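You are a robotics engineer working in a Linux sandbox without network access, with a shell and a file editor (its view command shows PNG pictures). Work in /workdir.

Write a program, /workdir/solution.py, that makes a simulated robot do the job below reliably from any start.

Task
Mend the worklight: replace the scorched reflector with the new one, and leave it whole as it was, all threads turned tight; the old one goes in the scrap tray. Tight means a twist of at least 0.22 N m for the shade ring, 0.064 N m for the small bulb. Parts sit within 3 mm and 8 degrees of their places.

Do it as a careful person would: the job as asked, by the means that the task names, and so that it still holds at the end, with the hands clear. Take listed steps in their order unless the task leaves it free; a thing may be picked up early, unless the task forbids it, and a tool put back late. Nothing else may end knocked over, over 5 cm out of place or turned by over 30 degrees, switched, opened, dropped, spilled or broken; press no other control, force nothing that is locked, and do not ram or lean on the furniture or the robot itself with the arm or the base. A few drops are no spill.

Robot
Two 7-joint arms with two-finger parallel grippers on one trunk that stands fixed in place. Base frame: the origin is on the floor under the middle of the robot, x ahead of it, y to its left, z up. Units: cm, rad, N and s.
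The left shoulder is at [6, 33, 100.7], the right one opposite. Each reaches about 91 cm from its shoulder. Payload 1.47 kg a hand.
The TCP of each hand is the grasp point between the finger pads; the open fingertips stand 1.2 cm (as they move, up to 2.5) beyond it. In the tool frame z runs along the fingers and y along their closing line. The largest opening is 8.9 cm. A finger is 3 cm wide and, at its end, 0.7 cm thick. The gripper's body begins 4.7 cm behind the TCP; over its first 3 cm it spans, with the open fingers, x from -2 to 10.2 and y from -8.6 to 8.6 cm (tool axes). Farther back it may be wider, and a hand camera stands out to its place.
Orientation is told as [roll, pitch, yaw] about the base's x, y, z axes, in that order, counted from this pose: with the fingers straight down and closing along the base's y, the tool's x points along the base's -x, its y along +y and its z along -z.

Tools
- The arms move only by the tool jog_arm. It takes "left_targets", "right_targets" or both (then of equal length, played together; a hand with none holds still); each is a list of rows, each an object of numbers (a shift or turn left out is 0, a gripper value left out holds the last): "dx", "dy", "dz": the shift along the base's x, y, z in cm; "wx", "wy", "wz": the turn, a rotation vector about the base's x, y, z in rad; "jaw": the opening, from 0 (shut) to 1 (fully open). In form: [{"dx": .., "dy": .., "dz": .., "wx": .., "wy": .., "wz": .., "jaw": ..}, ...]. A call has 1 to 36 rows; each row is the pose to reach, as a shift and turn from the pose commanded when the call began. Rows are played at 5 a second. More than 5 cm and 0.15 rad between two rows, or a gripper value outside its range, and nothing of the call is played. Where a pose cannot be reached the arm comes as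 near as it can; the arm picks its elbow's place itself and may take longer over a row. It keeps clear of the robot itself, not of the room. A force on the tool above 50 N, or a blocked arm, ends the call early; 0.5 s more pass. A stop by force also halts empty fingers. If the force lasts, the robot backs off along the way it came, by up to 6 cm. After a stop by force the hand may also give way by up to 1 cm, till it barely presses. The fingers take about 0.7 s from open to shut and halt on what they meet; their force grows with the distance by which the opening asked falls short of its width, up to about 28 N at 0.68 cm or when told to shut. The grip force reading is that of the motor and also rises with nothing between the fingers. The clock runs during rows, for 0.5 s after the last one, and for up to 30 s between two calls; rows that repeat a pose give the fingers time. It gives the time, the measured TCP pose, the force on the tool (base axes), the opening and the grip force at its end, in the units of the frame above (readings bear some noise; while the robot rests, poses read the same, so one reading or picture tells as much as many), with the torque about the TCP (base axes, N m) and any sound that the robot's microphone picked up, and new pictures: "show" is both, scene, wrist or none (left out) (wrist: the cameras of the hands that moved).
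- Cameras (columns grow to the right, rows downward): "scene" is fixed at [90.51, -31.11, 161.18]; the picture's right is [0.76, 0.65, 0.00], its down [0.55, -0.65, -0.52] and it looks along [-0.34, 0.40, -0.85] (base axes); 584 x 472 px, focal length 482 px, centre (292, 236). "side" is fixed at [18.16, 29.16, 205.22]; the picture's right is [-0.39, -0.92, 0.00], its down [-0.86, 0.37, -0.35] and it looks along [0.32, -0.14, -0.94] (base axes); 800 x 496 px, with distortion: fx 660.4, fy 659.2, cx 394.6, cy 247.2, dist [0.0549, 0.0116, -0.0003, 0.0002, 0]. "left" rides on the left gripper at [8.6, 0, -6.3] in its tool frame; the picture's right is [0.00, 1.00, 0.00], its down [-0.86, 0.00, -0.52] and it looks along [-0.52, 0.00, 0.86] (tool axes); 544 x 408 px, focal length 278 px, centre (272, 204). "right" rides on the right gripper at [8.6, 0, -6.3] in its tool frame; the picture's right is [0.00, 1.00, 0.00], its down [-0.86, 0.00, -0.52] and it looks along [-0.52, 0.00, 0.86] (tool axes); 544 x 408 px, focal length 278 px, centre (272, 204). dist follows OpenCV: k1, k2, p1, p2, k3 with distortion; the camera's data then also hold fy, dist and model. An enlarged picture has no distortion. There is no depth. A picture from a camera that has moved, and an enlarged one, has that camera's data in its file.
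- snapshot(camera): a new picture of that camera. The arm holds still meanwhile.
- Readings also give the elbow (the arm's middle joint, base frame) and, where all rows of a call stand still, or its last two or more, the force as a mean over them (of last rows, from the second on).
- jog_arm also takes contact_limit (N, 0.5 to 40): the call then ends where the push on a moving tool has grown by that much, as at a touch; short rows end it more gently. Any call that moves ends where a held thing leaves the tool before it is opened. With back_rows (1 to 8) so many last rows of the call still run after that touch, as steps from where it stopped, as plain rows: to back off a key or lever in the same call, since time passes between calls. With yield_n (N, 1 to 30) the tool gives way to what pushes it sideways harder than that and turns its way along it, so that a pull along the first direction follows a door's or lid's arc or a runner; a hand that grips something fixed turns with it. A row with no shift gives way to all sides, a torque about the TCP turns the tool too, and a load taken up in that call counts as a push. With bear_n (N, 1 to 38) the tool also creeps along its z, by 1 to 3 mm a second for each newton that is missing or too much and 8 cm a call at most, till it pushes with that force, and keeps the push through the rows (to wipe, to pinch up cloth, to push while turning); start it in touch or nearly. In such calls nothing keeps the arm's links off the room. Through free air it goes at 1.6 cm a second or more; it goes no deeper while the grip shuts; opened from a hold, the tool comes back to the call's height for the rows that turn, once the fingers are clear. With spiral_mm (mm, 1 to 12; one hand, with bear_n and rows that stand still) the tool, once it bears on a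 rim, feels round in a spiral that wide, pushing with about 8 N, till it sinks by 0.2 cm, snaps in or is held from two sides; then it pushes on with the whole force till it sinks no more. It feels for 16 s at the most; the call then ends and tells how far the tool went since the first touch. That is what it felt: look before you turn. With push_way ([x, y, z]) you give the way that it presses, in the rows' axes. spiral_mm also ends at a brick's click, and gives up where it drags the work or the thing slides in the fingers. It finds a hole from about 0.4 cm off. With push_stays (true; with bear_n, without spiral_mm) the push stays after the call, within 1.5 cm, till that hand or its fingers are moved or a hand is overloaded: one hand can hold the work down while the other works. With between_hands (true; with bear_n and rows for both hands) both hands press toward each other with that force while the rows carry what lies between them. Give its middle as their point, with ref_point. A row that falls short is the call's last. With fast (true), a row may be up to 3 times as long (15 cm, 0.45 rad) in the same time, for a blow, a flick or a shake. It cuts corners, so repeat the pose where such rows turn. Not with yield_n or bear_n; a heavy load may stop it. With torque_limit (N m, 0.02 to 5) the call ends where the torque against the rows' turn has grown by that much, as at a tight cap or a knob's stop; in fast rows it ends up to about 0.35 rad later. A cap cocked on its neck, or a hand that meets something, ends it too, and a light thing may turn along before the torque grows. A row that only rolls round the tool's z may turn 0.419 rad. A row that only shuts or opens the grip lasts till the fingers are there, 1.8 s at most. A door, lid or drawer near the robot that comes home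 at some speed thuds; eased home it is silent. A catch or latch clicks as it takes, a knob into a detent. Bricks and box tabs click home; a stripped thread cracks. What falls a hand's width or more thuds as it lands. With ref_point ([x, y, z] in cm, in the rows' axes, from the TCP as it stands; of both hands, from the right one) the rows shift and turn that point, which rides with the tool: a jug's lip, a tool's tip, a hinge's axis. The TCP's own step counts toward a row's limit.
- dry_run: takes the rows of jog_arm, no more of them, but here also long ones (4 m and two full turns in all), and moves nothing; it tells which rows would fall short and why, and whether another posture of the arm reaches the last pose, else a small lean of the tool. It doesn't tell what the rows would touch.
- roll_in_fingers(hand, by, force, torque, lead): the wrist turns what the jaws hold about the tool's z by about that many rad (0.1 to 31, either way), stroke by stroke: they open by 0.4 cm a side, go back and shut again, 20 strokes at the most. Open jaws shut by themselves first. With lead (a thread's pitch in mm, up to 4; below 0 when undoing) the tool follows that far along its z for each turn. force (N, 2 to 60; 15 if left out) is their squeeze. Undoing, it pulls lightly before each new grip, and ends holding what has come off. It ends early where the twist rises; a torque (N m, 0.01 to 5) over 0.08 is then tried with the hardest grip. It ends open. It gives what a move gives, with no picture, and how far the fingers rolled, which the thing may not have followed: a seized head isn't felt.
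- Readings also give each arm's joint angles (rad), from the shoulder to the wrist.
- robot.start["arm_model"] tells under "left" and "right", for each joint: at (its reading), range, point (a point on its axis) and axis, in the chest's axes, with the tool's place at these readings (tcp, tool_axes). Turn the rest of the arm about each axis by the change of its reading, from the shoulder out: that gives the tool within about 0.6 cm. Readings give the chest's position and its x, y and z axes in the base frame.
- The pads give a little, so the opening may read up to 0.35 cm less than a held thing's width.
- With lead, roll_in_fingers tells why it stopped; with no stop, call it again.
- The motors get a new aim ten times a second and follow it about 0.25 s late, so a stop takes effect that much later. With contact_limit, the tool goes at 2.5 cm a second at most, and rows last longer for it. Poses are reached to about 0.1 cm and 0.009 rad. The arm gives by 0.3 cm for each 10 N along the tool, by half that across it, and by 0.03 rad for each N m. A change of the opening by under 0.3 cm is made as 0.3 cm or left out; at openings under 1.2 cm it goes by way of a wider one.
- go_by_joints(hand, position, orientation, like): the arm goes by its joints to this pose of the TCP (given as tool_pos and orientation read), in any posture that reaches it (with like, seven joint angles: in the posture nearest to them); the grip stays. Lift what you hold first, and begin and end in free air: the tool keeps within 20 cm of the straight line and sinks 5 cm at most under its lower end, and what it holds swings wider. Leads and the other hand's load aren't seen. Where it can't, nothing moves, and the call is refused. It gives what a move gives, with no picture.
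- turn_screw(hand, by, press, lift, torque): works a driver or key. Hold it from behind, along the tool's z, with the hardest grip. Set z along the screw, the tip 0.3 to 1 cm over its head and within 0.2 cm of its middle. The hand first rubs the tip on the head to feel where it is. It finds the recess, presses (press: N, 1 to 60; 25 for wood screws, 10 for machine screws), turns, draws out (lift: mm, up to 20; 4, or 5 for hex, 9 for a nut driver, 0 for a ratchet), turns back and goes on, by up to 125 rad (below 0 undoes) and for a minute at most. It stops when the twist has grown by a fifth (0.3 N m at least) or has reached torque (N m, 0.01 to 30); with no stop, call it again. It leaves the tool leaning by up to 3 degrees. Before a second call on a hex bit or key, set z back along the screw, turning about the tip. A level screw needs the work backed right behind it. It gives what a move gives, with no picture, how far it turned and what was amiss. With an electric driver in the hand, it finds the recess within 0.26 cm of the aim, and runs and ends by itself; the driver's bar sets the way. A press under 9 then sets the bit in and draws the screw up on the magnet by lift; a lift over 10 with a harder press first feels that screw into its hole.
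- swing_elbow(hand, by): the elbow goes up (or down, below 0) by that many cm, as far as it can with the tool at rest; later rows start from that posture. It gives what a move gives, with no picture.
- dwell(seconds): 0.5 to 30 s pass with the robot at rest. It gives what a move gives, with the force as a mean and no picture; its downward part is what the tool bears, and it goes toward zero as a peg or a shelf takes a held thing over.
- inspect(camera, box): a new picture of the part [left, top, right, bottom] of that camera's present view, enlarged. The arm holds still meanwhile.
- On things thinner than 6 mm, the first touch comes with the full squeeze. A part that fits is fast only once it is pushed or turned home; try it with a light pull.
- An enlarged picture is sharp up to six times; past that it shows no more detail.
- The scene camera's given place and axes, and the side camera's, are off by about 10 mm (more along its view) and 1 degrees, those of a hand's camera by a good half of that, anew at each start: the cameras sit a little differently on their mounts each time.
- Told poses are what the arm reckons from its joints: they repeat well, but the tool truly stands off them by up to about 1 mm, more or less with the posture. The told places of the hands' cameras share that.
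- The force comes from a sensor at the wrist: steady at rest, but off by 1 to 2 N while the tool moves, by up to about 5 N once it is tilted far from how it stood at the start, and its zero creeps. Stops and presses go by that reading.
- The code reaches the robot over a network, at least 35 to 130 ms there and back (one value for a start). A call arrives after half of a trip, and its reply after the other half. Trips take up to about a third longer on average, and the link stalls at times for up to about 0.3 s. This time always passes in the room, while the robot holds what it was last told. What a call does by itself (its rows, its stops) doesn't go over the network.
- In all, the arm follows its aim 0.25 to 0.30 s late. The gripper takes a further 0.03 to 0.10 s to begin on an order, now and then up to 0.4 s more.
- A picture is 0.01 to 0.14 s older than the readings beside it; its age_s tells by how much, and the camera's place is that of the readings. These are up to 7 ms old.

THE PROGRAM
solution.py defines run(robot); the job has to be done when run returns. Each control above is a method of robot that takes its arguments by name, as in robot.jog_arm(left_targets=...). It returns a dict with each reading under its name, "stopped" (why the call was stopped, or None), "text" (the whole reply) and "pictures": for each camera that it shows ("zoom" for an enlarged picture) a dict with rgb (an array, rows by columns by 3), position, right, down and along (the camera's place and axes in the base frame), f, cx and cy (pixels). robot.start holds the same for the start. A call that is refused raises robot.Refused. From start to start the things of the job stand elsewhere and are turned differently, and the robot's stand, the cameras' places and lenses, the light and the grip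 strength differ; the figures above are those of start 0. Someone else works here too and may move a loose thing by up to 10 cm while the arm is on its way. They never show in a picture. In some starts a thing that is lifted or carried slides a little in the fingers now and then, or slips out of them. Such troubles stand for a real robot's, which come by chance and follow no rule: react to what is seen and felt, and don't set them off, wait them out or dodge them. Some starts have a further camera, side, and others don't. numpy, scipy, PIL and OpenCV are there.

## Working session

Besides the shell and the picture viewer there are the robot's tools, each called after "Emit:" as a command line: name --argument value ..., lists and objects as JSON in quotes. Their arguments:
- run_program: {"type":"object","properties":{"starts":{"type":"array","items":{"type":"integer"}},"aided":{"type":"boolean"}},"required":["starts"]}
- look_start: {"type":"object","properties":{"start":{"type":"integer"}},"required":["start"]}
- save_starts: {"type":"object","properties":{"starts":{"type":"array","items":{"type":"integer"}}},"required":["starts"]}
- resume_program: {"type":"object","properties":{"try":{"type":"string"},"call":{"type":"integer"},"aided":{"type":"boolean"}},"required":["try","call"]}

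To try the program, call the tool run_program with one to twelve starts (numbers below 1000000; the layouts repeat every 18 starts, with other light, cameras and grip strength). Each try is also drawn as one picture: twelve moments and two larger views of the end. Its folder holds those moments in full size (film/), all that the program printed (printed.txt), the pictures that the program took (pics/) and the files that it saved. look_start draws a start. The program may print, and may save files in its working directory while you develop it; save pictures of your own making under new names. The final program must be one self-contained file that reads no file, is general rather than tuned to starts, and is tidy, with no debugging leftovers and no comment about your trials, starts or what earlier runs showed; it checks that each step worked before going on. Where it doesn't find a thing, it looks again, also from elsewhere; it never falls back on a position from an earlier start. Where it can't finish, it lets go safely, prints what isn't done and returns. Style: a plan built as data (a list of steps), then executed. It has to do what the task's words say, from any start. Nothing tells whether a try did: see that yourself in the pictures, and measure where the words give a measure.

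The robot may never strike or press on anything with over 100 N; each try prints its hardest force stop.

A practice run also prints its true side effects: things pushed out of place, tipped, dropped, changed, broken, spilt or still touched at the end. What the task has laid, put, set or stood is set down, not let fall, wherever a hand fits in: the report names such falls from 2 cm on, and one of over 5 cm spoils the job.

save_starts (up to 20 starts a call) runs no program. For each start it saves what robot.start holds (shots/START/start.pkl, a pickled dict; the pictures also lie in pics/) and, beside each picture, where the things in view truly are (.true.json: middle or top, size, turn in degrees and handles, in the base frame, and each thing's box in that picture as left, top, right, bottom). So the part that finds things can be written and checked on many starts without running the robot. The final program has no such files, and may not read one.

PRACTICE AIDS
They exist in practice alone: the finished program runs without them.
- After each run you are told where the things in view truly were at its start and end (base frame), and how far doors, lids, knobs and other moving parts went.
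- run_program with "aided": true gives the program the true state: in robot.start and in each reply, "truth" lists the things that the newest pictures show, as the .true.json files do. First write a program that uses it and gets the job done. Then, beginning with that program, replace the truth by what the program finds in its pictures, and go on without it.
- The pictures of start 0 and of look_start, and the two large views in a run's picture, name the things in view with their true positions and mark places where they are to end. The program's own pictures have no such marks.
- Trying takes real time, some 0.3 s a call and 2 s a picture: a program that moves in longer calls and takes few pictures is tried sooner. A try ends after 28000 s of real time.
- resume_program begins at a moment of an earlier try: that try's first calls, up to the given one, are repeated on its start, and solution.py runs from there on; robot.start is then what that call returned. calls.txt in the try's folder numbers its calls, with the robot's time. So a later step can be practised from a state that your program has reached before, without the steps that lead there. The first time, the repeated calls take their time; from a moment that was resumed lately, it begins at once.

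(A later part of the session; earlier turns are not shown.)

Emit:
run_program --starts '[76,121,123,113,110,115,116,118,119,120]' --aided true

```text
start 76: the program ran to its end; ended at 820 s after 344 calls; force stops 0; side effects: none; picture: runs/040_start76/film.png
truly, at the start (base frame, cm): worklight middle [49.5, -5.9, 77.3], turned -139.0 degrees; new reflector middle [50.6, 18.2, 73.5], turned -138.0 degrees; shade ring middle [49.5, -5.9, 81.5], turned -139.0 degrees; small bulb middle [49.5, -5.9, 84.3], turned -139.0 degrees; wire guard middle [49.5, -5.9, 85.4], turned -139.0 degrees; scorched reflector middle [49.5, -5.9, 81.9], turned -139.0 degrees; scrap tray top [53.9, -35.1, 72.4], turned -93.0 degrees; orange tester screwdriver middle [68.0, 20.1, 72.6], turned -12.0 degrees; white plug middle [72.2, 17.9, 74.0], turned 161.0 degrees; white plug middle [72.8, 14.1, 73.3], turned -151.0 degrees; white plug middle [74.7, 10.0, 73.7], turned 85.0 degrees; steel colander middle [77.5, 15.6, 76.3], turned -117.0 degrees; white plug middle [76.5, 20.7, 73.4], turned 137.0 degrees; three-way socket block middle [68.7, 32.3, 73.0], turned -171.0 degrees; white plug middle [78.7, 17.2, 74.3], turned -72.0 degrees; white plug middle [78.5, 9.2, 73.7], turned -82.0 degrees
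truly, at the end (base frame, cm): worklight middle [49.5, -5.8, 77.3], turned -140.0 degrees; new reflector middle [49.5, -5.7, 81.9], turned 176.0 degrees; shade ring middle [49.5, -5.8, 81.5], turned 38.0 degrees; small bulb middle [58.1, 1.5, 73.8], turned -118.0 degrees; wire guard middle [57.0, 13.1, 75.6], turned -140.0 degrees; scorched reflector middle [54.0, -34.7, 73.9], turned -151.0 degrees; scrap tray top [53.9, -35.1, 72.4], turned -93.0 degrees; pliers handle middle [59.7, 59.4, 81.0], turned to 0.0 degrees (shut 0.0, open 36.0); steel pliers middle [60.2, 58.2, 80.9], turned -90.0 degrees; insulating tape roll middle [66.4, 62.1, 81.4], turned -70.0 degrees; glass cup middle [71.6, 58.9, 83.9], turned -90.0 degrees; black screwdriver middle [61.6, 67.0, 81.4], turned 95.0 degrees; left box flap middle [79.7, 49.9, 79.0], turned to 204.0 degrees (shut 0.0, open 204.0); plug cover middle [68.3, 42.0, 73.1], turned 48.0 degrees; white plug middle [73.7, 42.0, 76.1], turned 172.0 degrees; lead plug middle [68.3, 42.0, 72.4], turned 48.0 degrees
truly, parts that move: outlet switch turns from -12 (shut) to 12 (open) degrees: -12 at the start, -12 to -12 on the way, -12 at the end; lamp switch turns from -12 (shut) to 12 (open) degrees: -12 at the start, -12 to -12 on the way, -12 at the end; pliers handle turns from 0 (shut) to 36 (open) degrees: 0 at the start, 0 to 0 on the way, 0 at the end; left box flap turns from 0 (shut) to 204 (open) degrees: 204 at the start, 204 to 204 on the way, 204 at the end
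!!! FAULT topple small bulb
Trouble: the new reflector is no longer where it was.
Trouble: the small bulb is no longer where it was.
Trouble: the fingers met something on the way to the small bulb.
Trouble: the fingers met something on the way to the small bulb.
Trouble: the fingers met something on the way to the small bulb.
Trouble: the fingers met something on the way to the small bulb.
Trouble: the fingers met something on the way to the small bulb.
Trouble: the fingers met something on the way to the small bulb.
Not done: screw the bulb tight; snap on the guard; take the hands clear.

start 121: the program ran to its end; ended at 1012 s after 407 calls; force stops 0; side effects: none; picture: runs/040_start121/film.png
truly, at the start (base frame, cm): worklight middle [67.2, -12.6, 77.3], turned -67.0 degrees; new reflector middle [61.1, 19.2, 73.5], turned 91.0 degrees; shade ring middle [67.2, -12.6, 81.5], turned -67.0 degrees; small bulb middle [67.2, -12.6, 84.3], turned -67.0 degrees; wire guard middle [67.2, -12.6, 85.4], turned -67.0 degrees; scorched reflector middle [67.2, -12.6, 81.9], turned -67.0 degrees; scrap tray top [63.1, -36.3, 72.4], turned -89.0 degrees; scrap tray middle [63.1, -36.3, 73.7], turned -89.0 degrees
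truly, at the end (base frame, cm): worklight middle [67.2, -12.6, 77.3], turned -67.0 degrees; new reflector middle [67.1, -12.5, 81.9], turned 30.0 degrees; shade ring middle [67.2, -12.6, 81.5], turned -84.0 degrees; small bulb middle [67.2, -12.6, 84.3], turned -58.0 degrees; wire guard middle [67.2, -12.6, 85.4], turned -7.0 degrees; scorched reflector middle [63.2, -36.3, 73.9], turned -91.0 degrees; scrap tray top [63.1, -36.3, 72.4], turned -89.0 degrees; extension cord middle [58.2, 48.2, 67.3]; scrap tray middle [63.1, -36.3, 73.7], turned -89.0 degrees; plug cover middle [78.3, 42.0, 73.1], turned 48.0 degrees; lead plug middle [78.3, 42.0, 72.4], turned 48.0 degrees; brass pin middle [79.3, 39.8, 72.6], turned 48.0 degrees; white plug middle [83.7, 42.0, 76.1], turned 172.0 degrees; brass pin middle [80.6, 41.3, 72.6], turned 48.0 degrees; black lamp plug middle [83.5, -45.9, 72.7], turned -150.0 degrees; white plug middle [83.9, 37.6, 74.6], turned 1.0 degrees
truly, parts that move: pliers handle turns from 0 (shut) to 36 (open) degrees: 0 at the start, 0 to 0 on the way, 0 at the end; outlet switch turns from -12 (shut) to 12 (open) degrees: -12 at the start, -12 to -12 on the way, -12 at the end; lamp switch turns from -12 (shut) to 12 (open) degrees: -12 at the start, -12 to -12 on the way, -12 at the end; top bench drawer slides from 0 (shut) to 414 (open) mm: 0 at the start, 0 to 0 on the way, 0 at the end; middle bench drawer slides from 0 (shut) to 414 (open) mm: 0 at the start, 0 to 0 on the way, 0 at the end; kitchen scale tare button slides from 0 (shut) to 2 (open) mm: -0 at the start, -0 to -0 on the way, -0 at the end
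!!! FAULT topple wire guard
Trouble: the shade ring is no longer where it was.
Trouble: the wire guard is no longer where it was.
Trouble: the wire guard did not go onto the lamp.
Trouble: the wire guard did not go onto the lamp.
Trouble: the wire guard did not go onto the lamp.
Done: the worklight is whole again, and the scorched reflector is in the tray.

start 123: the program ran to its end; ended at 817 s after 318 calls; force stops 0; side effects: none; picture: runs/040_start123/film.png
truly, at the start (base frame, cm): worklight middle [64.1, -14.4, 77.3], turned -105.0 degrees; new reflector middle [55.3, 22.5, 73.5], turned 150.0 degrees; shade ring middle [64.1, -14.4, 81.5], turned -105.0 degrees; small bulb middle [64.1, -14.4, 84.3], turned -105.0 degrees; wire guard middle [64.1, -14.4, 85.4], turned -105.0 degrees; scorched reflector middle [64.1, -14.4, 81.9], turned -105.0 degrees; scrap tray top [61.0, -36.8, 72.4], turned -80.0 degrees; scrap tray middle [61.0, -36.8, 73.7], turned -80.0 degrees; worklight leaflet middle [85.0, -15.0, 85.3], turned -90.0 degrees; black lamp plug middle [78.5, -45.9, 72.7], turned -150.0 degrees; outlet switch middle [86.9, -40.2, 75.9], turned to -12.0 degrees (shut -12.0, open 12.0)
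truly, at the end (base frame, cm): worklight middle [64.1, -14.4, 77.3], turned -106.0 degrees; new reflector middle [64.1, -14.5, 81.9], turned 92.0 degrees; shade ring middle [64.1, -14.4, 81.5], turned -123.0 degrees; small bulb middle [64.1, -14.4, 84.3], turned -113.0 degrees; wire guard middle [64.1, -14.4, 85.4], turned -106.0 degrees; scorched reflector middle [60.9, -36.9, 73.9], turned -139.0 degrees; scrap tray top [61.0, -36.8, 72.4], turned -80.0 degrees; pliers handle middle [64.7, 59.4, 81.0], turned to 0.0 degrees (shut 0.0, open 36.0); steel pliers middle [65.2, 58.2, 80.9], turned -90.0 degrees; scrap tray middle [61.0, -36.8, 73.7], turned -80.0 degrees; extension cord middle [53.2, 48.2, 67.3]; plug cover middle [73.3, 42.0, 73.1], turned 48.0 degrees; lead plug middle [73.3, 42.0, 72.4], turned 48.0 degrees; white plug middle [78.7, 42.0, 76.1], turned 172.0 degrees; black lamp plug middle [78.5, -45.9, 72.7], turned -150.0 degrees; white plug middle [78.9, 37.6, 74.6], turned 1.0 degrees
truly, parts that move: outlet switch turns from -12 (shut) to 12 (open) degrees: -12 at the start, -12 to -12 on the way, -12 at the end; lamp switch turns from -12 (shut) to 12 (open) degrees: -12 at the start, -12 to -12 on the way, -12 at the end; pliers handle turns from 0 (shut) to 36 (open) degrees: 0 at the start, 0 to 0 on the way, 0 at the end; top bench drawer slides from 0 (shut) to 414 (open) mm: 0 at the start, 0 to 0 on the way, 0 at the end
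!!! FAULT topple small bulb
Trouble: the right arm fell short.
Done: the worklight is whole again, and the scorched reflector is in the tray.

start 113: the program ran to its end; ended at 834 s after 318 calls; force stops 0; side effects: none; picture: runs/040_start113/film.png
truly, at the start (base frame, cm): worklight middle [72.0, 12.4, 77.3], turned -86.0 degrees; new reflector middle [69.6, 35.9, 73.5], turned 103.0 degrees; shade ring middle [72.0, 12.4, 81.5], turned -86.0 degrees; small bulb middle [72.0, 12.4, 84.3], turned -86.0 degrees; wire guard middle [72.0, 12.4, 85.4], turned -86.0 degrees; scorched reflector middle [72.0, 12.4, 81.9], turned -86.0 degrees; scrap tray top [73.0, -31.3, 72.4], turned -91.0 degrees
truly, at the end (base frame, cm): worklight middle [72.1, 12.4, 77.3], turned -87.0 degrees; new reflector middle [72.1, 12.5, 81.9], turned 82.0 degrees; shade ring middle [72.1, 12.4, 81.5], turned -1.0 degrees; small bulb middle [72.1, 12.4, 84.3], turned -161.0 degrees; wire guard middle [72.1, 12.4, 85.4], turned 26.0 degrees; scorched reflector middle [73.1, -30.8, 73.9], turned -115.0 degrees; scrap tray top [73.0, -31.3, 72.4], turned -91.0 degrees; pliers handle middle [79.7, 64.4, 81.0], turned to 0.0 degrees (shut 0.0, open 36.0); steel pliers middle [80.2, 63.2, 80.9], turned -90.0 degrees; extension cord middle [68.2, 53.2, 67.3]; black screwdriver middle [81.6, 72.0, 81.4], turned 95.0 degrees; insulating tape roll middle [86.4, 67.1, 81.4], turned -70.0 degrees; scrap tray middle [73.0, -31.3, 73.7], turned -91.0 degrees; glass cup middle [91.6, 63.9, 83.9], turned -90.0 degrees; plug cover middle [88.3, 47.0, 73.1], turned 48.0 degrees; lead plug middle [88.3, 47.0, 72.4], turned 48.0 degrees
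truly, parts that move: pliers handle turns from 0 (shut) to 36 (open) degrees: 0 at the start, 0 to 0 on the way, 0 at the end; right box flap turns from 0 (shut) to 212 (open) degrees: 212 at the start, 212 to 212 on the way, 212 at the end; outlet switch turns from -12 (shut) to 12 (open) degrees: -12 at the start, -12 to -12 on the way, -12 at the end
Done: the worklight is whole again, and the scorched reflector is in the tray.

start 110: the program ran to its end; ended at 822 s after 333 calls; force stops 0; side effects: none; picture: runs/040_start110/film.png
truly, at the start (base frame, cm): worklight middle [61.9, 7.0, 77.3], turned -89.0 degrees; new reflector middle [61.5, 31.0, 73.5], turned 82.0 degrees; shade ring middle [61.9, 7.0, 81.5], turned -89.0 degrees; small bulb middle [61.9, 7.0, 84.3], turned -89.0 degrees; wire guard middle [61.9, 7.0, 85.4], turned -89.0 degrees; scorched reflector middle [61.9, 7.0, 81.9], turned -89.0 degrees; scrap tray top [64.8, -18.1, 72.4], turned -81.0 degrees; scrap tray middle [64.8, -18.1, 73.7], turned -81.0 degrees
truly, at the end (base frame, cm): worklight middle [61.9, 7.0, 77.3], turned -90.0 degrees; new reflector middle [62.0, 7.0, 81.9], turned 22.0 degrees; shade ring middle [61.9, 7.0, 81.5], turned 111.0 degrees; small bulb middle [61.9, 7.0, 84.3], turned -8.0 degrees; wire guard middle [61.9, 7.0, 85.4], turned -94.0 degrees; scorched reflector middle [64.6, -17.9, 73.9], turned -22.0 degrees; scrap tray top [64.8, -18.1, 72.4], turned -81.0 degrees; pliers handle middle [69.7, 69.4, 81.0], turned to 0.0 degrees (shut 0.0, open 36.0); steel pliers middle [70.2, 68.2, 80.9], turned -90.0 degrees; insulating tape roll middle [76.4, 72.1, 81.4], turned -70.0 degrees; extension cord middle [58.2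, 58.2, 67.3]; glass cup middle [81.6, 68.9, 83.9], turned -90.0 degrees; black screwdriver middle [71.6, 77.0, 81.4], turned 95.0 degrees; plug cover middle [78.3, 52.0, 73.1], turned 48.0 degrees; lead plug middle [78.3, 52.0, 72.4], turned 48.0 degrees; white plug middle [83.7, 52.0, 76.1], turned 172.0 degrees
truly, parts that move: pliers handle turns from 0 (shut) to 36 (open) degrees: 0 at the start, 0 to 0 on the way, 0 at the end; outlet switch turns from -12 (shut) to 12 (open) degrees: -12 at the start, -12 to -12 on the way, -12 at the end
Done: the worklight is whole again, and the scorched reflector is in the tray.

start 115: the program ran to its end; ended at 814 s after 331 calls; force stops 0; side effects: none; picture: runs/040_start115/film.png
truly, at the start (base frame, cm): worklight middle [64.6, 5.7, 77.3], turned -104.0 degrees; new reflector middle [65.4, 25.8, 73.5], turned 90.0 degrees; shade ring middle [64.6, 5.7, 81.5], turned -104.0 degrees; small bulb middle [64.6, 5.7, 84.3], turned -104.0 degrees; wire guard middle [64.6, 5.7, 85.4], turned -104.0 degrees; scorched reflector middle [64.6, 5.7, 81.9], turned -104.0 degrees; scrap tray top [72.4, -20.8, 72.4], turned -102.0 degrees
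truly, at the end (base frame, cm): worklight middle [64.4, 6.5, 77.3], turned -114.0 degrees; new reflector middle [64.5, 6.6, 81.9], turned 80.0 degrees; shade ring middle [64.4, 6.5, 81.5], turned -81.0 degrees; small bulb middle [64.4, 6.5, 84.3], turned -116.0 degrees; wire guard middle [64.4, 6.5, 85.4], turned -100.0 degrees; scorched reflector middle [72.1, -21.0, 73.9], turned -150.0 degrees; scrap tray top [72.4, -20.8, 72.4], turned -102.0 degrees; pliers handle middle [74.7, 69.4, 81.0], turned to 0.0 degrees (shut 0.0, open 36.0); steel pliers middle [75.2, 68.2, 80.9], turned -90.0 degrees; extension cord middle [63.2, 58.2, 67.3]; stripped cord end middle [82.0, 53.3, 72.7], turned 48.0 degrees; plug cover middle [83.3, 52.0, 73.1], turned 48.0 degrees; lead plug middle [83.3, 52.0, 72.4], turned 48.0 degrees; brass pin middle [84.3, 49.8, 72.6], turned 48.0 degrees; brass pin middle [85.6, 51.3, 72.6], turned 48.0 degrees; white plug middle [88.7, 52.0, 76.1], turned 172.0 degrees
truly, parts that move: pliers handle turns from 0 (shut) to 36 (open) degrees: 0 at the start, 0 to 0 on the way, 0 at the end; right box flap turns from 0 (shut) to 212 (open) degrees: 212 at the start, 212 to 212 on the way, 212 at the end; outlet switch turns from -12 (shut) to 12 (open) degrees: -12 at the start, -12 to -12 on the way, -12 at the end
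!!! FAULT low small bulb
Trouble: the small bulb did not come down on the bare table.
Done: the worklight is whole again, and the scorched reflector is in the tray.

start 116: the program ran to its end; ended at 811 s after 337 calls; force stops 0; side effects: none; picture: runs/040_start116/film.png
truly, at the start (base frame, cm): worklight middle [57.2, 4.5, 77.3], turned -87.0 degrees; new reflector middle [55.2, 26.5, 73.5], turned -88.0 degrees; shade ring middle [57.2, 4.5, 81.5], turned -87.0 degrees; small bulb middle [57.2, 4.5, 84.3], turned -87.0 degrees; wire guard middle [57.2, 4.5, 85.4], turned -87.0 degrees; scorched reflector middle [57.2, 4.5, 81.9], turned -87.0 degrees; scrap tray top [59.9, -27.1, 72.4], turned -109.0 degrees
truly, at the end (base frame, cm): worklight middle [57.1, 4.4, 77.3], turned -34.0 degrees; new reflector middle [57.0, 4.4, 81.9], turned -112.0 degrees; shade ring middle [57.1, 4.4, 81.5], turned 145.0 degrees; small bulb middle [57.1, 4.4, 84.3], turned -109.0 degrees; wire guard middle [57.1, 4.4, 85.4], turned -87.0 degrees; scorched reflector middle [59.6, -27.3, 73.9], turned -54.0 degrees; scrap tray top [59.9, -27.1, 72.4], turned -109.0 degrees; extension cord middle [53.2, 53.2, 67.3]; three-way socket block middle [73.7, 37.3, 73.0], turned -171.0 degrees; black lamp plug middle [78.5, -40.9, 72.7], turned -150.0 degrees; white plug middle [81.3, 37.0, 76.6], turned 109.0 degrees; white plug middle [82.6, 39.5, 75.6], turned 24.0 degrees; scrap tray middle [59.9, -27.1, 73.7], turned -109.0 degrees; lamp cord middle [83.3, -62.6, 72.3]; cardboard box middle [84.9, 44.1, 75.9], turned -90.0 degrees; white plug middle [84.9, 40.6, 74.8], turned 105.0 degrees
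truly, parts that move: lamp switch turns from -12 (shut) to 12 (open) degrees: -12 at the start, -12 to -12 on the way, -12 at the end; outlet switch turns from -12 (shut) to 12 (open) degrees: -12 at the start, -12 to -12 on the way, -12 at the end; pliers handle turns from 0 (shut) to 36 (open) degrees: 0 at the start, 0 to 0 on the way, 0 at the end; left box flap turns from 0 (shut) to 204 (open) degrees: 204 at the start, 204 to 204 on the way, 204 at the end
!!! FAULT high small bulb
Trouble: the small bulb is not in the hand as it should be.
Done: the worklight is whole again, and the scorched reflector is in the tray.

start 118: the program ran to its end; ended at 583 s after 276 calls; force stops 0; side effects: none; picture: runs/040_start118/film.png
truly, at the start (base frame, cm): worklight middle [64.0, -6.4, 77.3], turned -63.0 degrees; new reflector middle [69.8, 14.7, 73.5], turned -1.0 degrees; shade ring middle [64.0, -6.4, 81.5], turned -63.0 degrees; small bulb middle [64.0, -6.4, 84.3], turned -63.0 degrees; wire guard middle [64.0, -6.4, 85.4], turned -63.0 degrees; scorched reflector middle [64.0, -6.4, 81.9], turned -63.0 degrees; scrap tray top [68.0, -34.1, 72.4], turned -86.0 degrees; scrap tray middle [68.0, -34.1, 73.7], turned -86.0 degrees
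truly, at the end (base frame, cm): worklight middle [64.0, -6.4, 77.3], turned -63.0 degrees; new reflector middle [64.1, -6.3, 81.9], turned -43.0 degrees; shade ring middle [64.0, -6.4, 82.3], turned 119.0 degrees; small bulb middle [71.2, -56.9, 75.7], turned -107.0 degrees; wire guard middle [70.1, -17.9, 75.6], turned -119.0 degrees; scorched reflector middle [68.1, -33.7, 73.9], turned -66.0 degrees; scrap tray top [68.0, -34.1, 72.4], turned -86.0 degrees; pliers handle middle [74.7, 54.4, 81.0], turned to 0.0 degrees (shut 0.0, open 36.0); steel pliers middle [75.2, 53.2, 80.9], turned -90.0 degrees; black screwdriver middle [76.6, 62.0, 81.4], turned 95.0 degrees; insulating tape roll middle [81.4, 57.1, 81.4], turned -70.0 degrees; glass cup middle [86.6, 53.9, 83.9], turned -90.0 degrees; extension cord middle [63.2, 43.2, 67.3]; scrap tray middle [68.0, -34.1, 73.7], turned -86.0 degrees; plug cover middle [83.3, 37.0, 73.1], turned 48.0 degrees; black lamp plug middle [88.5, -50.9, 72.7], turned -150.0 degrees
truly, parts that move: pliers handle turns from 0 (shut) to 36 (open) degrees: 0 at the start, 0 to 0 on the way, 0 at the end; outlet switch turns from -12 (shut) to 12 (open) degrees: -12 at the start, -12 to -12 on the way, -12 at the end; lamp switch turns from -12 (shut) to 12 (open) degrees: -12 at the start, -12 to -12 on the way, -12 at the end; top bench drawer slides from 0 (shut) to 414 (open) mm: 0 at the start, 0 to 0 on the way, 0 at the end; right box flap turns from 0 (shut) to 212 (open) degrees: 212 at the start, 212 to 212 on the way, 212 at the end
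!!! FAULT insert shade ring
Trouble: the shade ring is not in the hand as it should be.
Trouble: the shade ring is no longer where it was.
Trouble: the shade ring is no longer where it was.
Trouble: the shade ring is no longer where it was.
Trouble: the shade ring is no longer where it was.
Trouble: the shade ring is no longer where it was.
Trouble: the shade ring is no longer where it was.
Not done: screw the shade ring tight; screw the bulb tight; snap on the guard; take the hands clear.

start 119: the program ran to its end; ended at 784 s after 317 calls; force stops 0; side effects: none; picture: runs/040_start119/film.png
truly, at the start (base frame, cm): worklight middle [55.0, 1.6, 77.3], turned -55.0 degrees; new reflector middle [55.7, 23.3, 73.5], turned -97.0 degrees; shade ring middle [55.0, 1.6, 81.5], turned -55.0 degrees; small bulb middle [55.0, 1.6, 84.3], turned -55.0 degrees; wire guard middle [55.0, 1.6, 85.4], turned -55.0 degrees; scorched reflector middle [55.0, 1.6, 81.9], turned -55.0 degrees; scrap tray top [58.0, -25.0, 72.4], turned -85.0 degrees; three-way socket block middle [73.7, 32.3, 73.0], turned -171.0 degrees; plug cover middle [73.3, 42.0, 73.1], turned 48.0 degrees; white plug middle [81.3, 32.0, 76.6], turned 109.0 degrees; white plug middle [79.1, 34.7, 75.6], turned -161.0 degrees; white plug middle [78.7, 42.0, 76.1], turned 172.0 degrees; steel pliers middle [65.2, 58.2, 80.9], turned -90.0 degrees; lead plug middle [73.3, 42.0, 72.4], turned 48.0 degrees; pliers handle middle [64.7, 59.4, 81.0], turned to 0.0 degrees (shut 0.0, open 36.0); right box flap middle [84.7, 28.5, 78.7], turned to 212.0 degrees (shut 0.0, open 212.0)
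truly, at the end (base frame, cm): worklight middle [55.0, 1.6, 77.3], turned -57.0 degrees; new reflector middle [54.9, 1.6, 81.9], turned -124.0 degrees; shade ring middle [55.0, 1.6, 81.5], turned 117.0 degrees; small bulb middle [55.0, 1.6, 84.3], turned -75.0 degrees; wire guard middle [55.0, 1.6, 85.4], turned -53.0 degrees; scorched reflector middle [58.1, -24.9, 73.9], turned -5.0 degrees; scrap tray top [58.0, -25.0, 72.4], turned -85.0 degrees; extension cord middle [53.2, 48.2, 67.3]; plug cover middle [73.3, 42.0, 73.1], turned 48.0 degrees; lead plug middle [73.3, 42.0, 72.4], turned 48.0 degrees; white plug middle [78.7, 42.0, 76.1], turned 172.0 degrees; black lamp plug middle [78.5, -45.9, 72.7], turned -150.0 degrees; white plug middle [83.3, 44.1, 76.0], turned 100.0 degrees; white plug middle [81.3, 39.1, 75.0], turned -5.0 degrees; three-way socket block middle [73.7, 32.3, 73.0], turned -171.0 degrees; scrap tray middle [58.0, -25.0, 73.7], turned -85.0 degrees
truly, parts that move: pliers handle turns from 0 (shut) to 36 (open) degrees: 0 at the start, 0 to 0 on the way, 0 at the end; right box flap turns from 0 (shut) to 212 (open) degrees: 212 at the start, 212 to 212 on the way, 212 at the end; lamp switch turns from -12 (shut) to 12 (open) degrees: -12 at the start, -12 to -12 on the way, -12 at the end
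!!! FAULT carry shade ring
Trouble: the shade ring is not in the hand as it should be.
Done: the worklight is whole again, and the scorched reflector is in the tray.

start 120: the program ran to its end; ended at 799 s after 314 calls; force stops 0; side effects: none; picture: runs/040_start120/film.png
truly, at the start (base frame, cm): worklight middle [50.5, -0.1, 77.3], turned -59.0 degrees; new reflector middle [50.5, 23.5, 73.5], turned 76.0 degrees; shade ring middle [50.5, -0.1, 81.5], turned -59.0 degrees; small bulb middle [50.5, -0.1, 84.3], turned -59.0 degrees; wire guard middle [50.5, -0.1, 85.4], turned -59.0 degrees; scorched reflector middle [50.5, -0.1, 81.9], turned -59.0 degrees; scrap tray top [58.3, -32.0, 72.4], turned -92.0 degrees; orange tester screwdriver middle [68.0, 20.1, 72.6], turned -12.0 degrees; white plug middle [72.2, 17.9, 74.0], turned 161.0 degrees; three-way socket block middle [68.7, 32.3, 73.0], turned -171.0 degrees; white plug middle [72.8, 14.1, 73.3], turned -151.0 degrees; white plug middle [74.7, 10.0, 73.7], turned 85.0 degrees; steel colander middle [77.5, 15.6, 76.3], turned -117.0 degrees; white plug middle [76.3, 32.0, 76.6], turned 109.0 degrees; white plug middle [76.5, 20.7, 73.4], turned 137.0 degrees; white plug middle [74.1, 34.7, 75.6], turned -161.0 degrees
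truly, at the end (base frame, cm): worklight middle [50.4, 0.0, 77.3], turned -59.0 degrees; new reflector middle [50.4, 0.1, 81.9], turned 48.0 degrees; shade ring middle [50.4, 0.0, 81.5], turned 132.0 degrees; small bulb middle [50.4, 0.0, 84.3], turned -33.0 degrees; wire guard middle [50.4, 0.0, 85.4], turned -62.0 degrees; scorched reflector middle [58.1, -31.9, 73.9], turned -83.0 degrees; scrap tray top [58.3, -32.0, 72.4], turned -92.0 degrees; pliers handle middle [59.7, 59.4, 81.0], turned to 0.0 degrees (shut 0.0, open 36.0); steel pliers middle [60.2, 58.2, 80.9], turned -90.0 degrees; insulating tape roll middle [66.4, 62.1, 81.4], turned -70.0 degrees; glass cup middle [71.6, 58.9, 83.9], turned -90.0 degrees; black screwdriver middle [61.6, 67.0, 81.4], turned 95.0 degrees; left box flap middle [79.7, 49.9, 79.0], turned to 204.0 degrees (shut 0.0, open 204.0); plug cover middle [68.3, 42.0, 73.1], turned 48.0 degrees; white plug middle [73.7, 42.0, 76.1], turned 172.0 degrees; lead plug middle [68.3, 42.0, 72.4], turned 48.0 degrees
truly, parts that move: outlet switch turns from -12 (shut) to 12 (open) degrees: -12 at the start, -12 to -12 on the way, -12 at the end; top bench drawer slides from 0 (shut) to 414 (open) mm: 0 at the start, 0 to 0 on the way, 0 at the end; pliers handle turns from 0 (shut) to 36 (open) degrees: 0 at the start, 0 to 0 on the way, 0 at the end; left box flap turns from 0 (shut) to 204 (open) degrees: 204 at the start, 204 to 204 on the way, 204 at the end; lamp switch turns from -12 (shut) to 12 (open) degrees: -12 at the start, -12 to -12 on the way, -12 at the end
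Done: the worklight is whole again, and the scorched reflector is in the tray.
```

```bash
cd /workdir && ls && wc -l src/*.py && ls dev && ls tries 2>/dev/null | tail -20
```

```text
dev
mont.py
pics
runs
shots
solution.py
src
start0
summ.py
v
   64 src/a_head.py
  202 src/b_arm.py
   66 src/c_view.py
  291 src/d_fit.py
  111 src/e_parts.py
  205 src/f_bench.py
  121 src/g_scene.py
  500 src/h_job.py
   41 src/i_plan.py
 1601 total
build.sh
buildf.sh
clean_031.py
e1.py
e10.py
e11.py
e12.py
e13.py
e14.py
e15.py
e16.py
e17.py
e2.py
e3.py
e4.py
e5.py
e6.py
e7.py
e8.py
e9.py
ed.py
faults.py
holds.py
lib0.py
log.py
mkset.py
model.py
moved.py
off.py
ortho.py
p.sh
q.sh
set.pkl
sh.py
shm.py
sk1.py
spy2.py
t1.py
t10.py
t11.py
t12.py
t13.py
t14.py
t15.py
t16.py
t17.py
t18.py
t19.py
t2.py
t20.py
t21.py
t22.py
t23.pkl
t23.py
t24.py
t25.py
t26.py
t3.py
t4.py
t5.py
t6.py
t7.py
t8.py
t9.py
```

```bash
cd /workdir && cat src/a_head.py src/b_arm.py src/c_view.py
```

```text
"""Mend the worklight: take it apart, swap the reflector and build it up again.

Lengths are in cm, angles in rad, forces in N and twists in N m; places are in the base frame.
"""
from dataclasses import dataclass, field
from functools import cached_property
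from itertools import product

import cv2
import numpy as np
from scipy import interpolate, ndimage
from scipy.spatial.transform import Rotation

UP = np.array([0.0, 0.0, 1.0])
TOOL_DOWN = np.diag([-1.0, 1.0, -1.0])
FULL_OPENING = 8.9
SPOKES = np.array([(np.cos(angle), np.sin(angle), 0.0) for angle in np.arange(16) * np.pi / 8])


class Trouble(Exception):
    """A step did not work out; it may be tried again."""


def turn(vector):
    return Rotation.from_rotvec(vector).as_matrix()


def turn_between(a, b):
    """The shortest turn, as a rotation vector, that takes direction a to direction b."""
    axis = np.cross(a, b)
    size = np.linalg.norm(axis)
    return axis / size * np.arctan2(size, a @ b) if size > 1e-9 else np.zeros(3)


def unit(vector):
    return vector / np.linalg.norm(vector, axis=-1, keepdims=True)


def heading(angle):
    return np.array([np.cos(angle), np.sin(angle), 0.0])


def bearing(vector):
    return float(np.arctan2(vector[1], vector[0]))


def level_gap(a, b):
    return float(np.hypot(a[0] - b[0], a[1] - b[1]))


def at_height(point, z):
    return np.array([point[0], point[1], z])


def tool_rotation(yaw, lean=0.0, toward=0.0):
    """Fingers down, turned by yaw, then leaning so that they point toward the given bearing."""
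    return turn(lean * np.cross(heading(toward), UP)) @ turn(yaw * UP) @ TOOL_DOWN


def fingertip(opening):
    """How far the fingertips stand beyond the TCP at this opening."""
    return float(np.interp(opening, [0, 3, 5.7, 6.7, FULL_OPENING], [2.36, 2.35, 2.05, 1.8, 1.2]))


# ---------------------------------------------------------------- the arms

class Link:
    """Passes calls to the robot and keeps its newest readings."""

    def __init__(self, robot):
        self.robot = robot
        self.readings = robot.start

    def call(self, name, **arguments):
        try:
            reply = getattr(self.robot, name)(**arguments)
        except self.robot.Refused as refusal:
            raise Trouble(f"{name} was refused: {refusal}") from refusal
        if "left_tool_pos" in reply:
            self.readings = reply
        return reply


def heard(reply, sound):
    return any(line.startswith("heard") and sound in line for line in reply["text"].splitlines())


class Arm:
    WRIST_MARGIN = 0.55
    LEAST_SPARE = 0.5

    def __init__(self, link, hand):
        self.link, self.hand = link, hand
        self.side = 1 if hand == "left" else -1
        model = link.robot.start["arm_model"][hand]
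        joints, tcp = np.array(model["point"]), np.array(model["tcp"])
        self.shoulder = np.array(link.readings["chest position"]) + joints[0]
        self.span = np.linalg.norm(joints[3] - joints[1]) + np.linalg.norm(joints[5] - joints[3])
        self.hand_length = abs((tcp - joints[5]) @ model["axis"][6])
        self.wrist_offset = np.linalg.norm(np.cross(tcp - joints[5], model["axis"][6]))
        self.mount = np.zeros(6)

    def read(self, name):
        return np.array(self.link.readings[f"{self.hand}_{name}"], float)

    @property
    def pos(self):
        return self.read("tool_pos")

    @property
    def rot(self):
        return Rotation.from_euler("xyz", self.read("orientation")).as_matrix() @ TOOL_DOWN

    @property
    def width(self):
        return float(self.read("grip_width"))

    @property
    def force(self):
        mean = f"{self.hand}_mean force" in self.link.readings
        return self.read("mean force" if mean else "wrist_force")

    @property
    def twist(self):
        return float(self.read("wrist_torque")[2])

    @property
    def twisted(self):
        """Whether the shoulder has wound round so far that it may soon come to its stop."""
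        return abs(self.read("joint angles")[2]) > 1.5

    def untwist(self):
        """Take up the plain posture, with the elbow on top, where the hand is now."""
        like = [-self.side * self.outward(self.pos), 0.2, 0.0, 1.7, 0.0, 1.4, float(self.read("joint angles")[6])]
        self.link.call("go_by_joints", hand=self.hand, position=self.pos.tolist(),
                       orientation=self.read("orientation").tolist(), like=like)

    def outward(self, pos):
        return bearing(pos - self.shoulder)

    def yaw_at(self, pos, roll):
        """The yaw for a wrist roll, counted from where the camera faces the shoulder."""
        return self.outward(pos) + self.side * roll

    def roll_of(self, pos, rot):
        return (self.side * (self.split(rot)[1] - self.outward(pos))) % (2 * np.pi)

    @staticmethod
    def split(rot):
        """A tool rotation as its lean (a rotation vector) and its yaw."""
        lean = turn_between(-UP, rot[:, 2])
        return lean, bearing(-(turn(-lean) @ rot)[:, 0])

    def spare_reach(self, pos, rot):
        """How far the arm is from being stretched in this pose; below zero it cannot get there."""
        if abs(self.roll_of(pos, rot) - np.pi) > np.pi - self.WRIST_MARGIN:
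            return -np.inf
        wrist = pos - self.hand_length * rot[:, 2] - self.shoulder
        along = wrist @ rot[:, 2]
        across = np.linalg.norm(wrist - along * rot[:, 2])
        return self.span - np.hypot(across - self.wrist_offset, along)

    def drawn_in(self, pos, rot):
        """The place nearest to pos, at its height, that the arm reaches with ease."""
        inward = -heading(self.outward(pos))
        places = (pos + shift * inward for shift in np.arange(0, 30, 0.25))
        return next((p for p in places if self.spare_reach(p, rot) > self.LEAST_SPARE), pos)

    def jog(self, rows, **options):
        return self.link.call("jog_arm", **{f"{self.hand}_targets": rows}, **options)

    def nudge(self, shift=(0, 0, 0), spin=(0, 0, 0), steps=1, hold=0, jaw=None, **options):
        """Shift and turn the commanded pose in equal steps, then stand still for some rows."""
        whole = np.concatenate([shift, spin]).astype(float)
        shares = [k / steps for k in range(1, steps + 1)] + [1.0] * hold
        return self.jog([self.row(share * whole, jaw) for share in shares], **options)

    @staticmethod
    def row(values, jaw=None):
        row = dict(zip(("dx", "dy", "dz", "wx", "wy", "wz"), map(float, values)))
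        if jaw is not None:
            row["jaw"] = float(np.clip(jaw / FULL_OPENING, 0, 1))
        return row

    def sweep(self, pos, rot, step, jaw=None, **options):
        """Go in a straight line, rolling the wrist the way round that its range allows."""
        first_pos, (first_lean, first_yaw) = self.pos, self.split(self.rot)
        lean, yaw = self.split(rot)
        wound = self.yaw_at(first_pos, self.read("joint angles")[6] + np.pi)
        first_yaw += 2 * np.pi * round((wound - first_yaw) / (2 * np.pi))
        if abs((yaw - first_yaw + np.pi) % (2 * np.pi) - np.pi) < 0.2:
            yaw += 2 * np.pi * round((first_yaw - yaw) / (2 * np.pi))
        else:
            yaw = self.yaw_at(pos, self.roll_of(pos, rot))
        swing = np.hypot(yaw - first_yaw, np.linalg.norm(lean - first_lean))
        count = int(np.ceil(max(np.linalg.norm(pos - first_pos) / step, swing / 0.14, 1)))
        path = [(first_pos + s * (pos - first_pos),
                 turn(first_lean + s * (lean - first_lean)) @ tool_rotation(first_yaw + s * (yaw - first_yaw)))
                for s in np.linspace(0, 1, count + 1)]
        for k in range(0, count, 20):
            origin, facing = path[k]
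            rows = [self.row([*(p - origin), *Rotation.from_matrix(r @ facing.T).as_rotvec()], jaw)
                    for p, r in path[k + 1:k + 21]]
            reply = self.jog(rows, **options)
            if reply["stopped"]:
                break
        return reply

    def move(self, pos, rot=None, jaw=None, step=3.0, within=0.4, **options):
        """Go to a pose through free air, and make sure of having got there."""
        rot = self.rot if rot is None else rot
        reply = self.sweep(pos, rot, step, jaw, **options)
        for _ in range(3):
            miss, twist = pos - self.pos, Rotation.from_matrix(rot @ self.rot.T).as_rotvec()
            if reply["stopped"] or np.linalg.norm(miss) + 8 * np.linalg.norm(twist) < within + 0.05:
                break
            reply = self.sweep(pos, rot, step) if np.linalg.norm(miss) > 0.3 else self.nudge(0.6 * miss, 0.6 * twist)
        if reply["stopped"]:
            raise Trouble(f"the {self.hand} arm was stopped: {reply['stopped']}")
        if np.linalg.norm(pos - self.pos) > 0.6:
            raise Trouble(f"the {self.hand} arm fell short")

    def rise(self, height, step=2.0):
        """Go up to at least this height, giving way toward the shoulder where the arm is too short."""
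        for _ in range(3):
            if self.pos[2] > height - 0.5:
                return
            stopped = self.sweep(self.drawn_in(at_height(self.pos, height), self.rot), self.rot, step)["stopped"]
            if stopped:
                raise Trouble(f"the {self.hand} arm was stopped: {stopped}")

    def travel(self, pos, rot, height, jaw=None, within=0.4):
        """Rise to a safe height, cross over at no less than that, and come down to the pose."""
        self.rise(height)
        if pos[2] < height - 0.5:
            self.move(self.drawn_in(at_height(pos, height), rot), rot, jaw)
            self.move(pos, rot, step=1.0, within=within, contact_limit=5)
        else:
            self.move(pos, rot, jaw, within=within)

    def feel(self, shift, limit=3.0, step=0.15):
        """Creep on until something is touched; tells whether it was."""
        steps = int(np.clip(np.ceil(np.linalg.norm(shift) / step), 1, 36))
        return bool(self.nudge(shift, steps=steps, contact_limit=limit)["stopped"])

    def set_jaw(self, *openings):
        self.jog([self.row(np.zeros(6), opening) for opening in openings])

    def roll(self, **arguments):
        """Turn a thing stroke by stroke; gives the angle rolled and why it ended."""
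        reply = self.link.call("roll_in_fingers", hand=self.hand, **arguments)
        return float(reply.get("fingers rolled", 0.0)), reply["stopped"] or ""

    def look(self):
        return View(self.link.call("snapshot", camera=self.hand)["pictures"][self.hand], self)

    def look_closer(self, view, points):
        """An enlarged picture of the part of the present view that holds these points."""
        pixels = np.clip(view.project(points), 0, view.size)
        share = np.clip((np.ptp(pixels, axis=0) / view.size).max() * 1.25, 0.25, 1.0)
        size = np.rint(share * view.size / 4) * 4
        corner = np.clip(np.rint((pixels.min(0) + pixels.max(0) - size) / 2), 0, view.size - size)
        box = [int(edge) for edge in (*corner, *(corner + size))]
        return View(self.link.call("inspect", camera=self.hand, box=box)["pictures"]["zoom"], self)


# ---------------------------------------------------------------- pictures

class View:
    """A picture from a hand's camera, together with the pose that the hand had."""

    def __init__(self, picture, arm):
        self.arm, self.tool_pos, self.tool_rot, self.opening = arm, arm.pos, arm.rot, arm.width
        self.rgb = np.asarray(picture["rgb"], np.float32)
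        self.size = np.array(self.rgb.shape[1::-1])
        self.told_eye = np.array(picture["position"], float)
        self.told_axes = np.array([picture["right"], picture["down"], picture["along"]], float)
        self.focal = float(picture["f"])
        self.centre = np.array([picture["cx"], picture["cy"]], float)
        self.line_maps = {}

    @property
    def eye(self):
        return self.told_eye + self.tool_rot @ self.arm.mount[:3]

    @property
    def axes(self):
        return self.told_axes @ turn(self.tool_rot @ self.arm.mount[3:]).T

    @cached_property
    def tones(self):
        """The picture without its grain, on a scale that is fair to dark things."""
        return np.log(cv2.GaussianBlur(self.rgb, (0, 0), 0.7 * np.sqrt(self.focal / 278)) + 25)

    def lines(self, sigma):
        """For each pixel: the direction of its edge (as a doubled angle), and the way that it gets lighter."""
        if sigma not in self.line_maps:
            tones = cv2.GaussianBlur(self.tones, (0, 0), 0.6 * sigma)
            dx, dy = (cv2.Sobel(tones, cv2.CV_32F, *order, scale=sigma / 8) for order in ((1, 0), (0, 1)))
            energy = (dx * dx + dy * dy).mean(-1) + 0.03 ** 2
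            lines = np.dstack([(dx * dx - dy * dy).mean(-1) / energy, 2 * (dx * dy).mean(-1) / energy,
                               dx.mean(-1) / np.sqrt(energy), dy.mean(-1) / np.sqrt(energy)])
            self.line_maps[sigma] = cv2.GaussianBlur(lines, (0, 0), 0.6 * sigma)
        return self.line_maps[sigma]

    def project(self, points):
        local = (points - self.eye) @ self.axes.T
        return local[..., :2] / np.maximum(local[..., 2:], 1e-3) * self.focal + self.centre - 0.5

    def scale(self, point):
        """Pixels to the centimetre at this point."""
        return self.focal / max((point - self.eye) @ self.axes[2], 1.0)

    def shows(self, points):
        """Which of the points lie in the picture, and not behind the fingers."""
        pixels = self.project(points)
        seen = ((pixels > 3) & (pixels < self.size - 4)).all(-1)
        eye, local = (self.eye - self.tool_pos) @ self.tool_rot, (points - self.tool_pos) @ self.tool_rot
        tip = fingertip(self.opening) + 0.15
        for x in (1.6, 0.0, -1.6):
            share = (eye[0] - x) / np.maximum(eye[0] - local[..., :1], 1e-3)
            _, y, z = np.moveaxis(eye + share * (local - eye), -1, 0)
            depth = np.abs(y) - self.opening / 2
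            seen &= ~((share[..., 0] < 1) & (z < tip) & (depth > -0.15) & (depth < 1.0 + 0.4 * (tip - z)))
        return seen


def sample(image, pixels):
    pixels = np.clip(pixels, -1e4, 1e4).astype(np.float32)
    return cv2.remap(image, pixels[..., 0], pixels[..., 1], cv2.INTER_LINEAR, borderMode=cv2.BORDER_REPLICATE)
```

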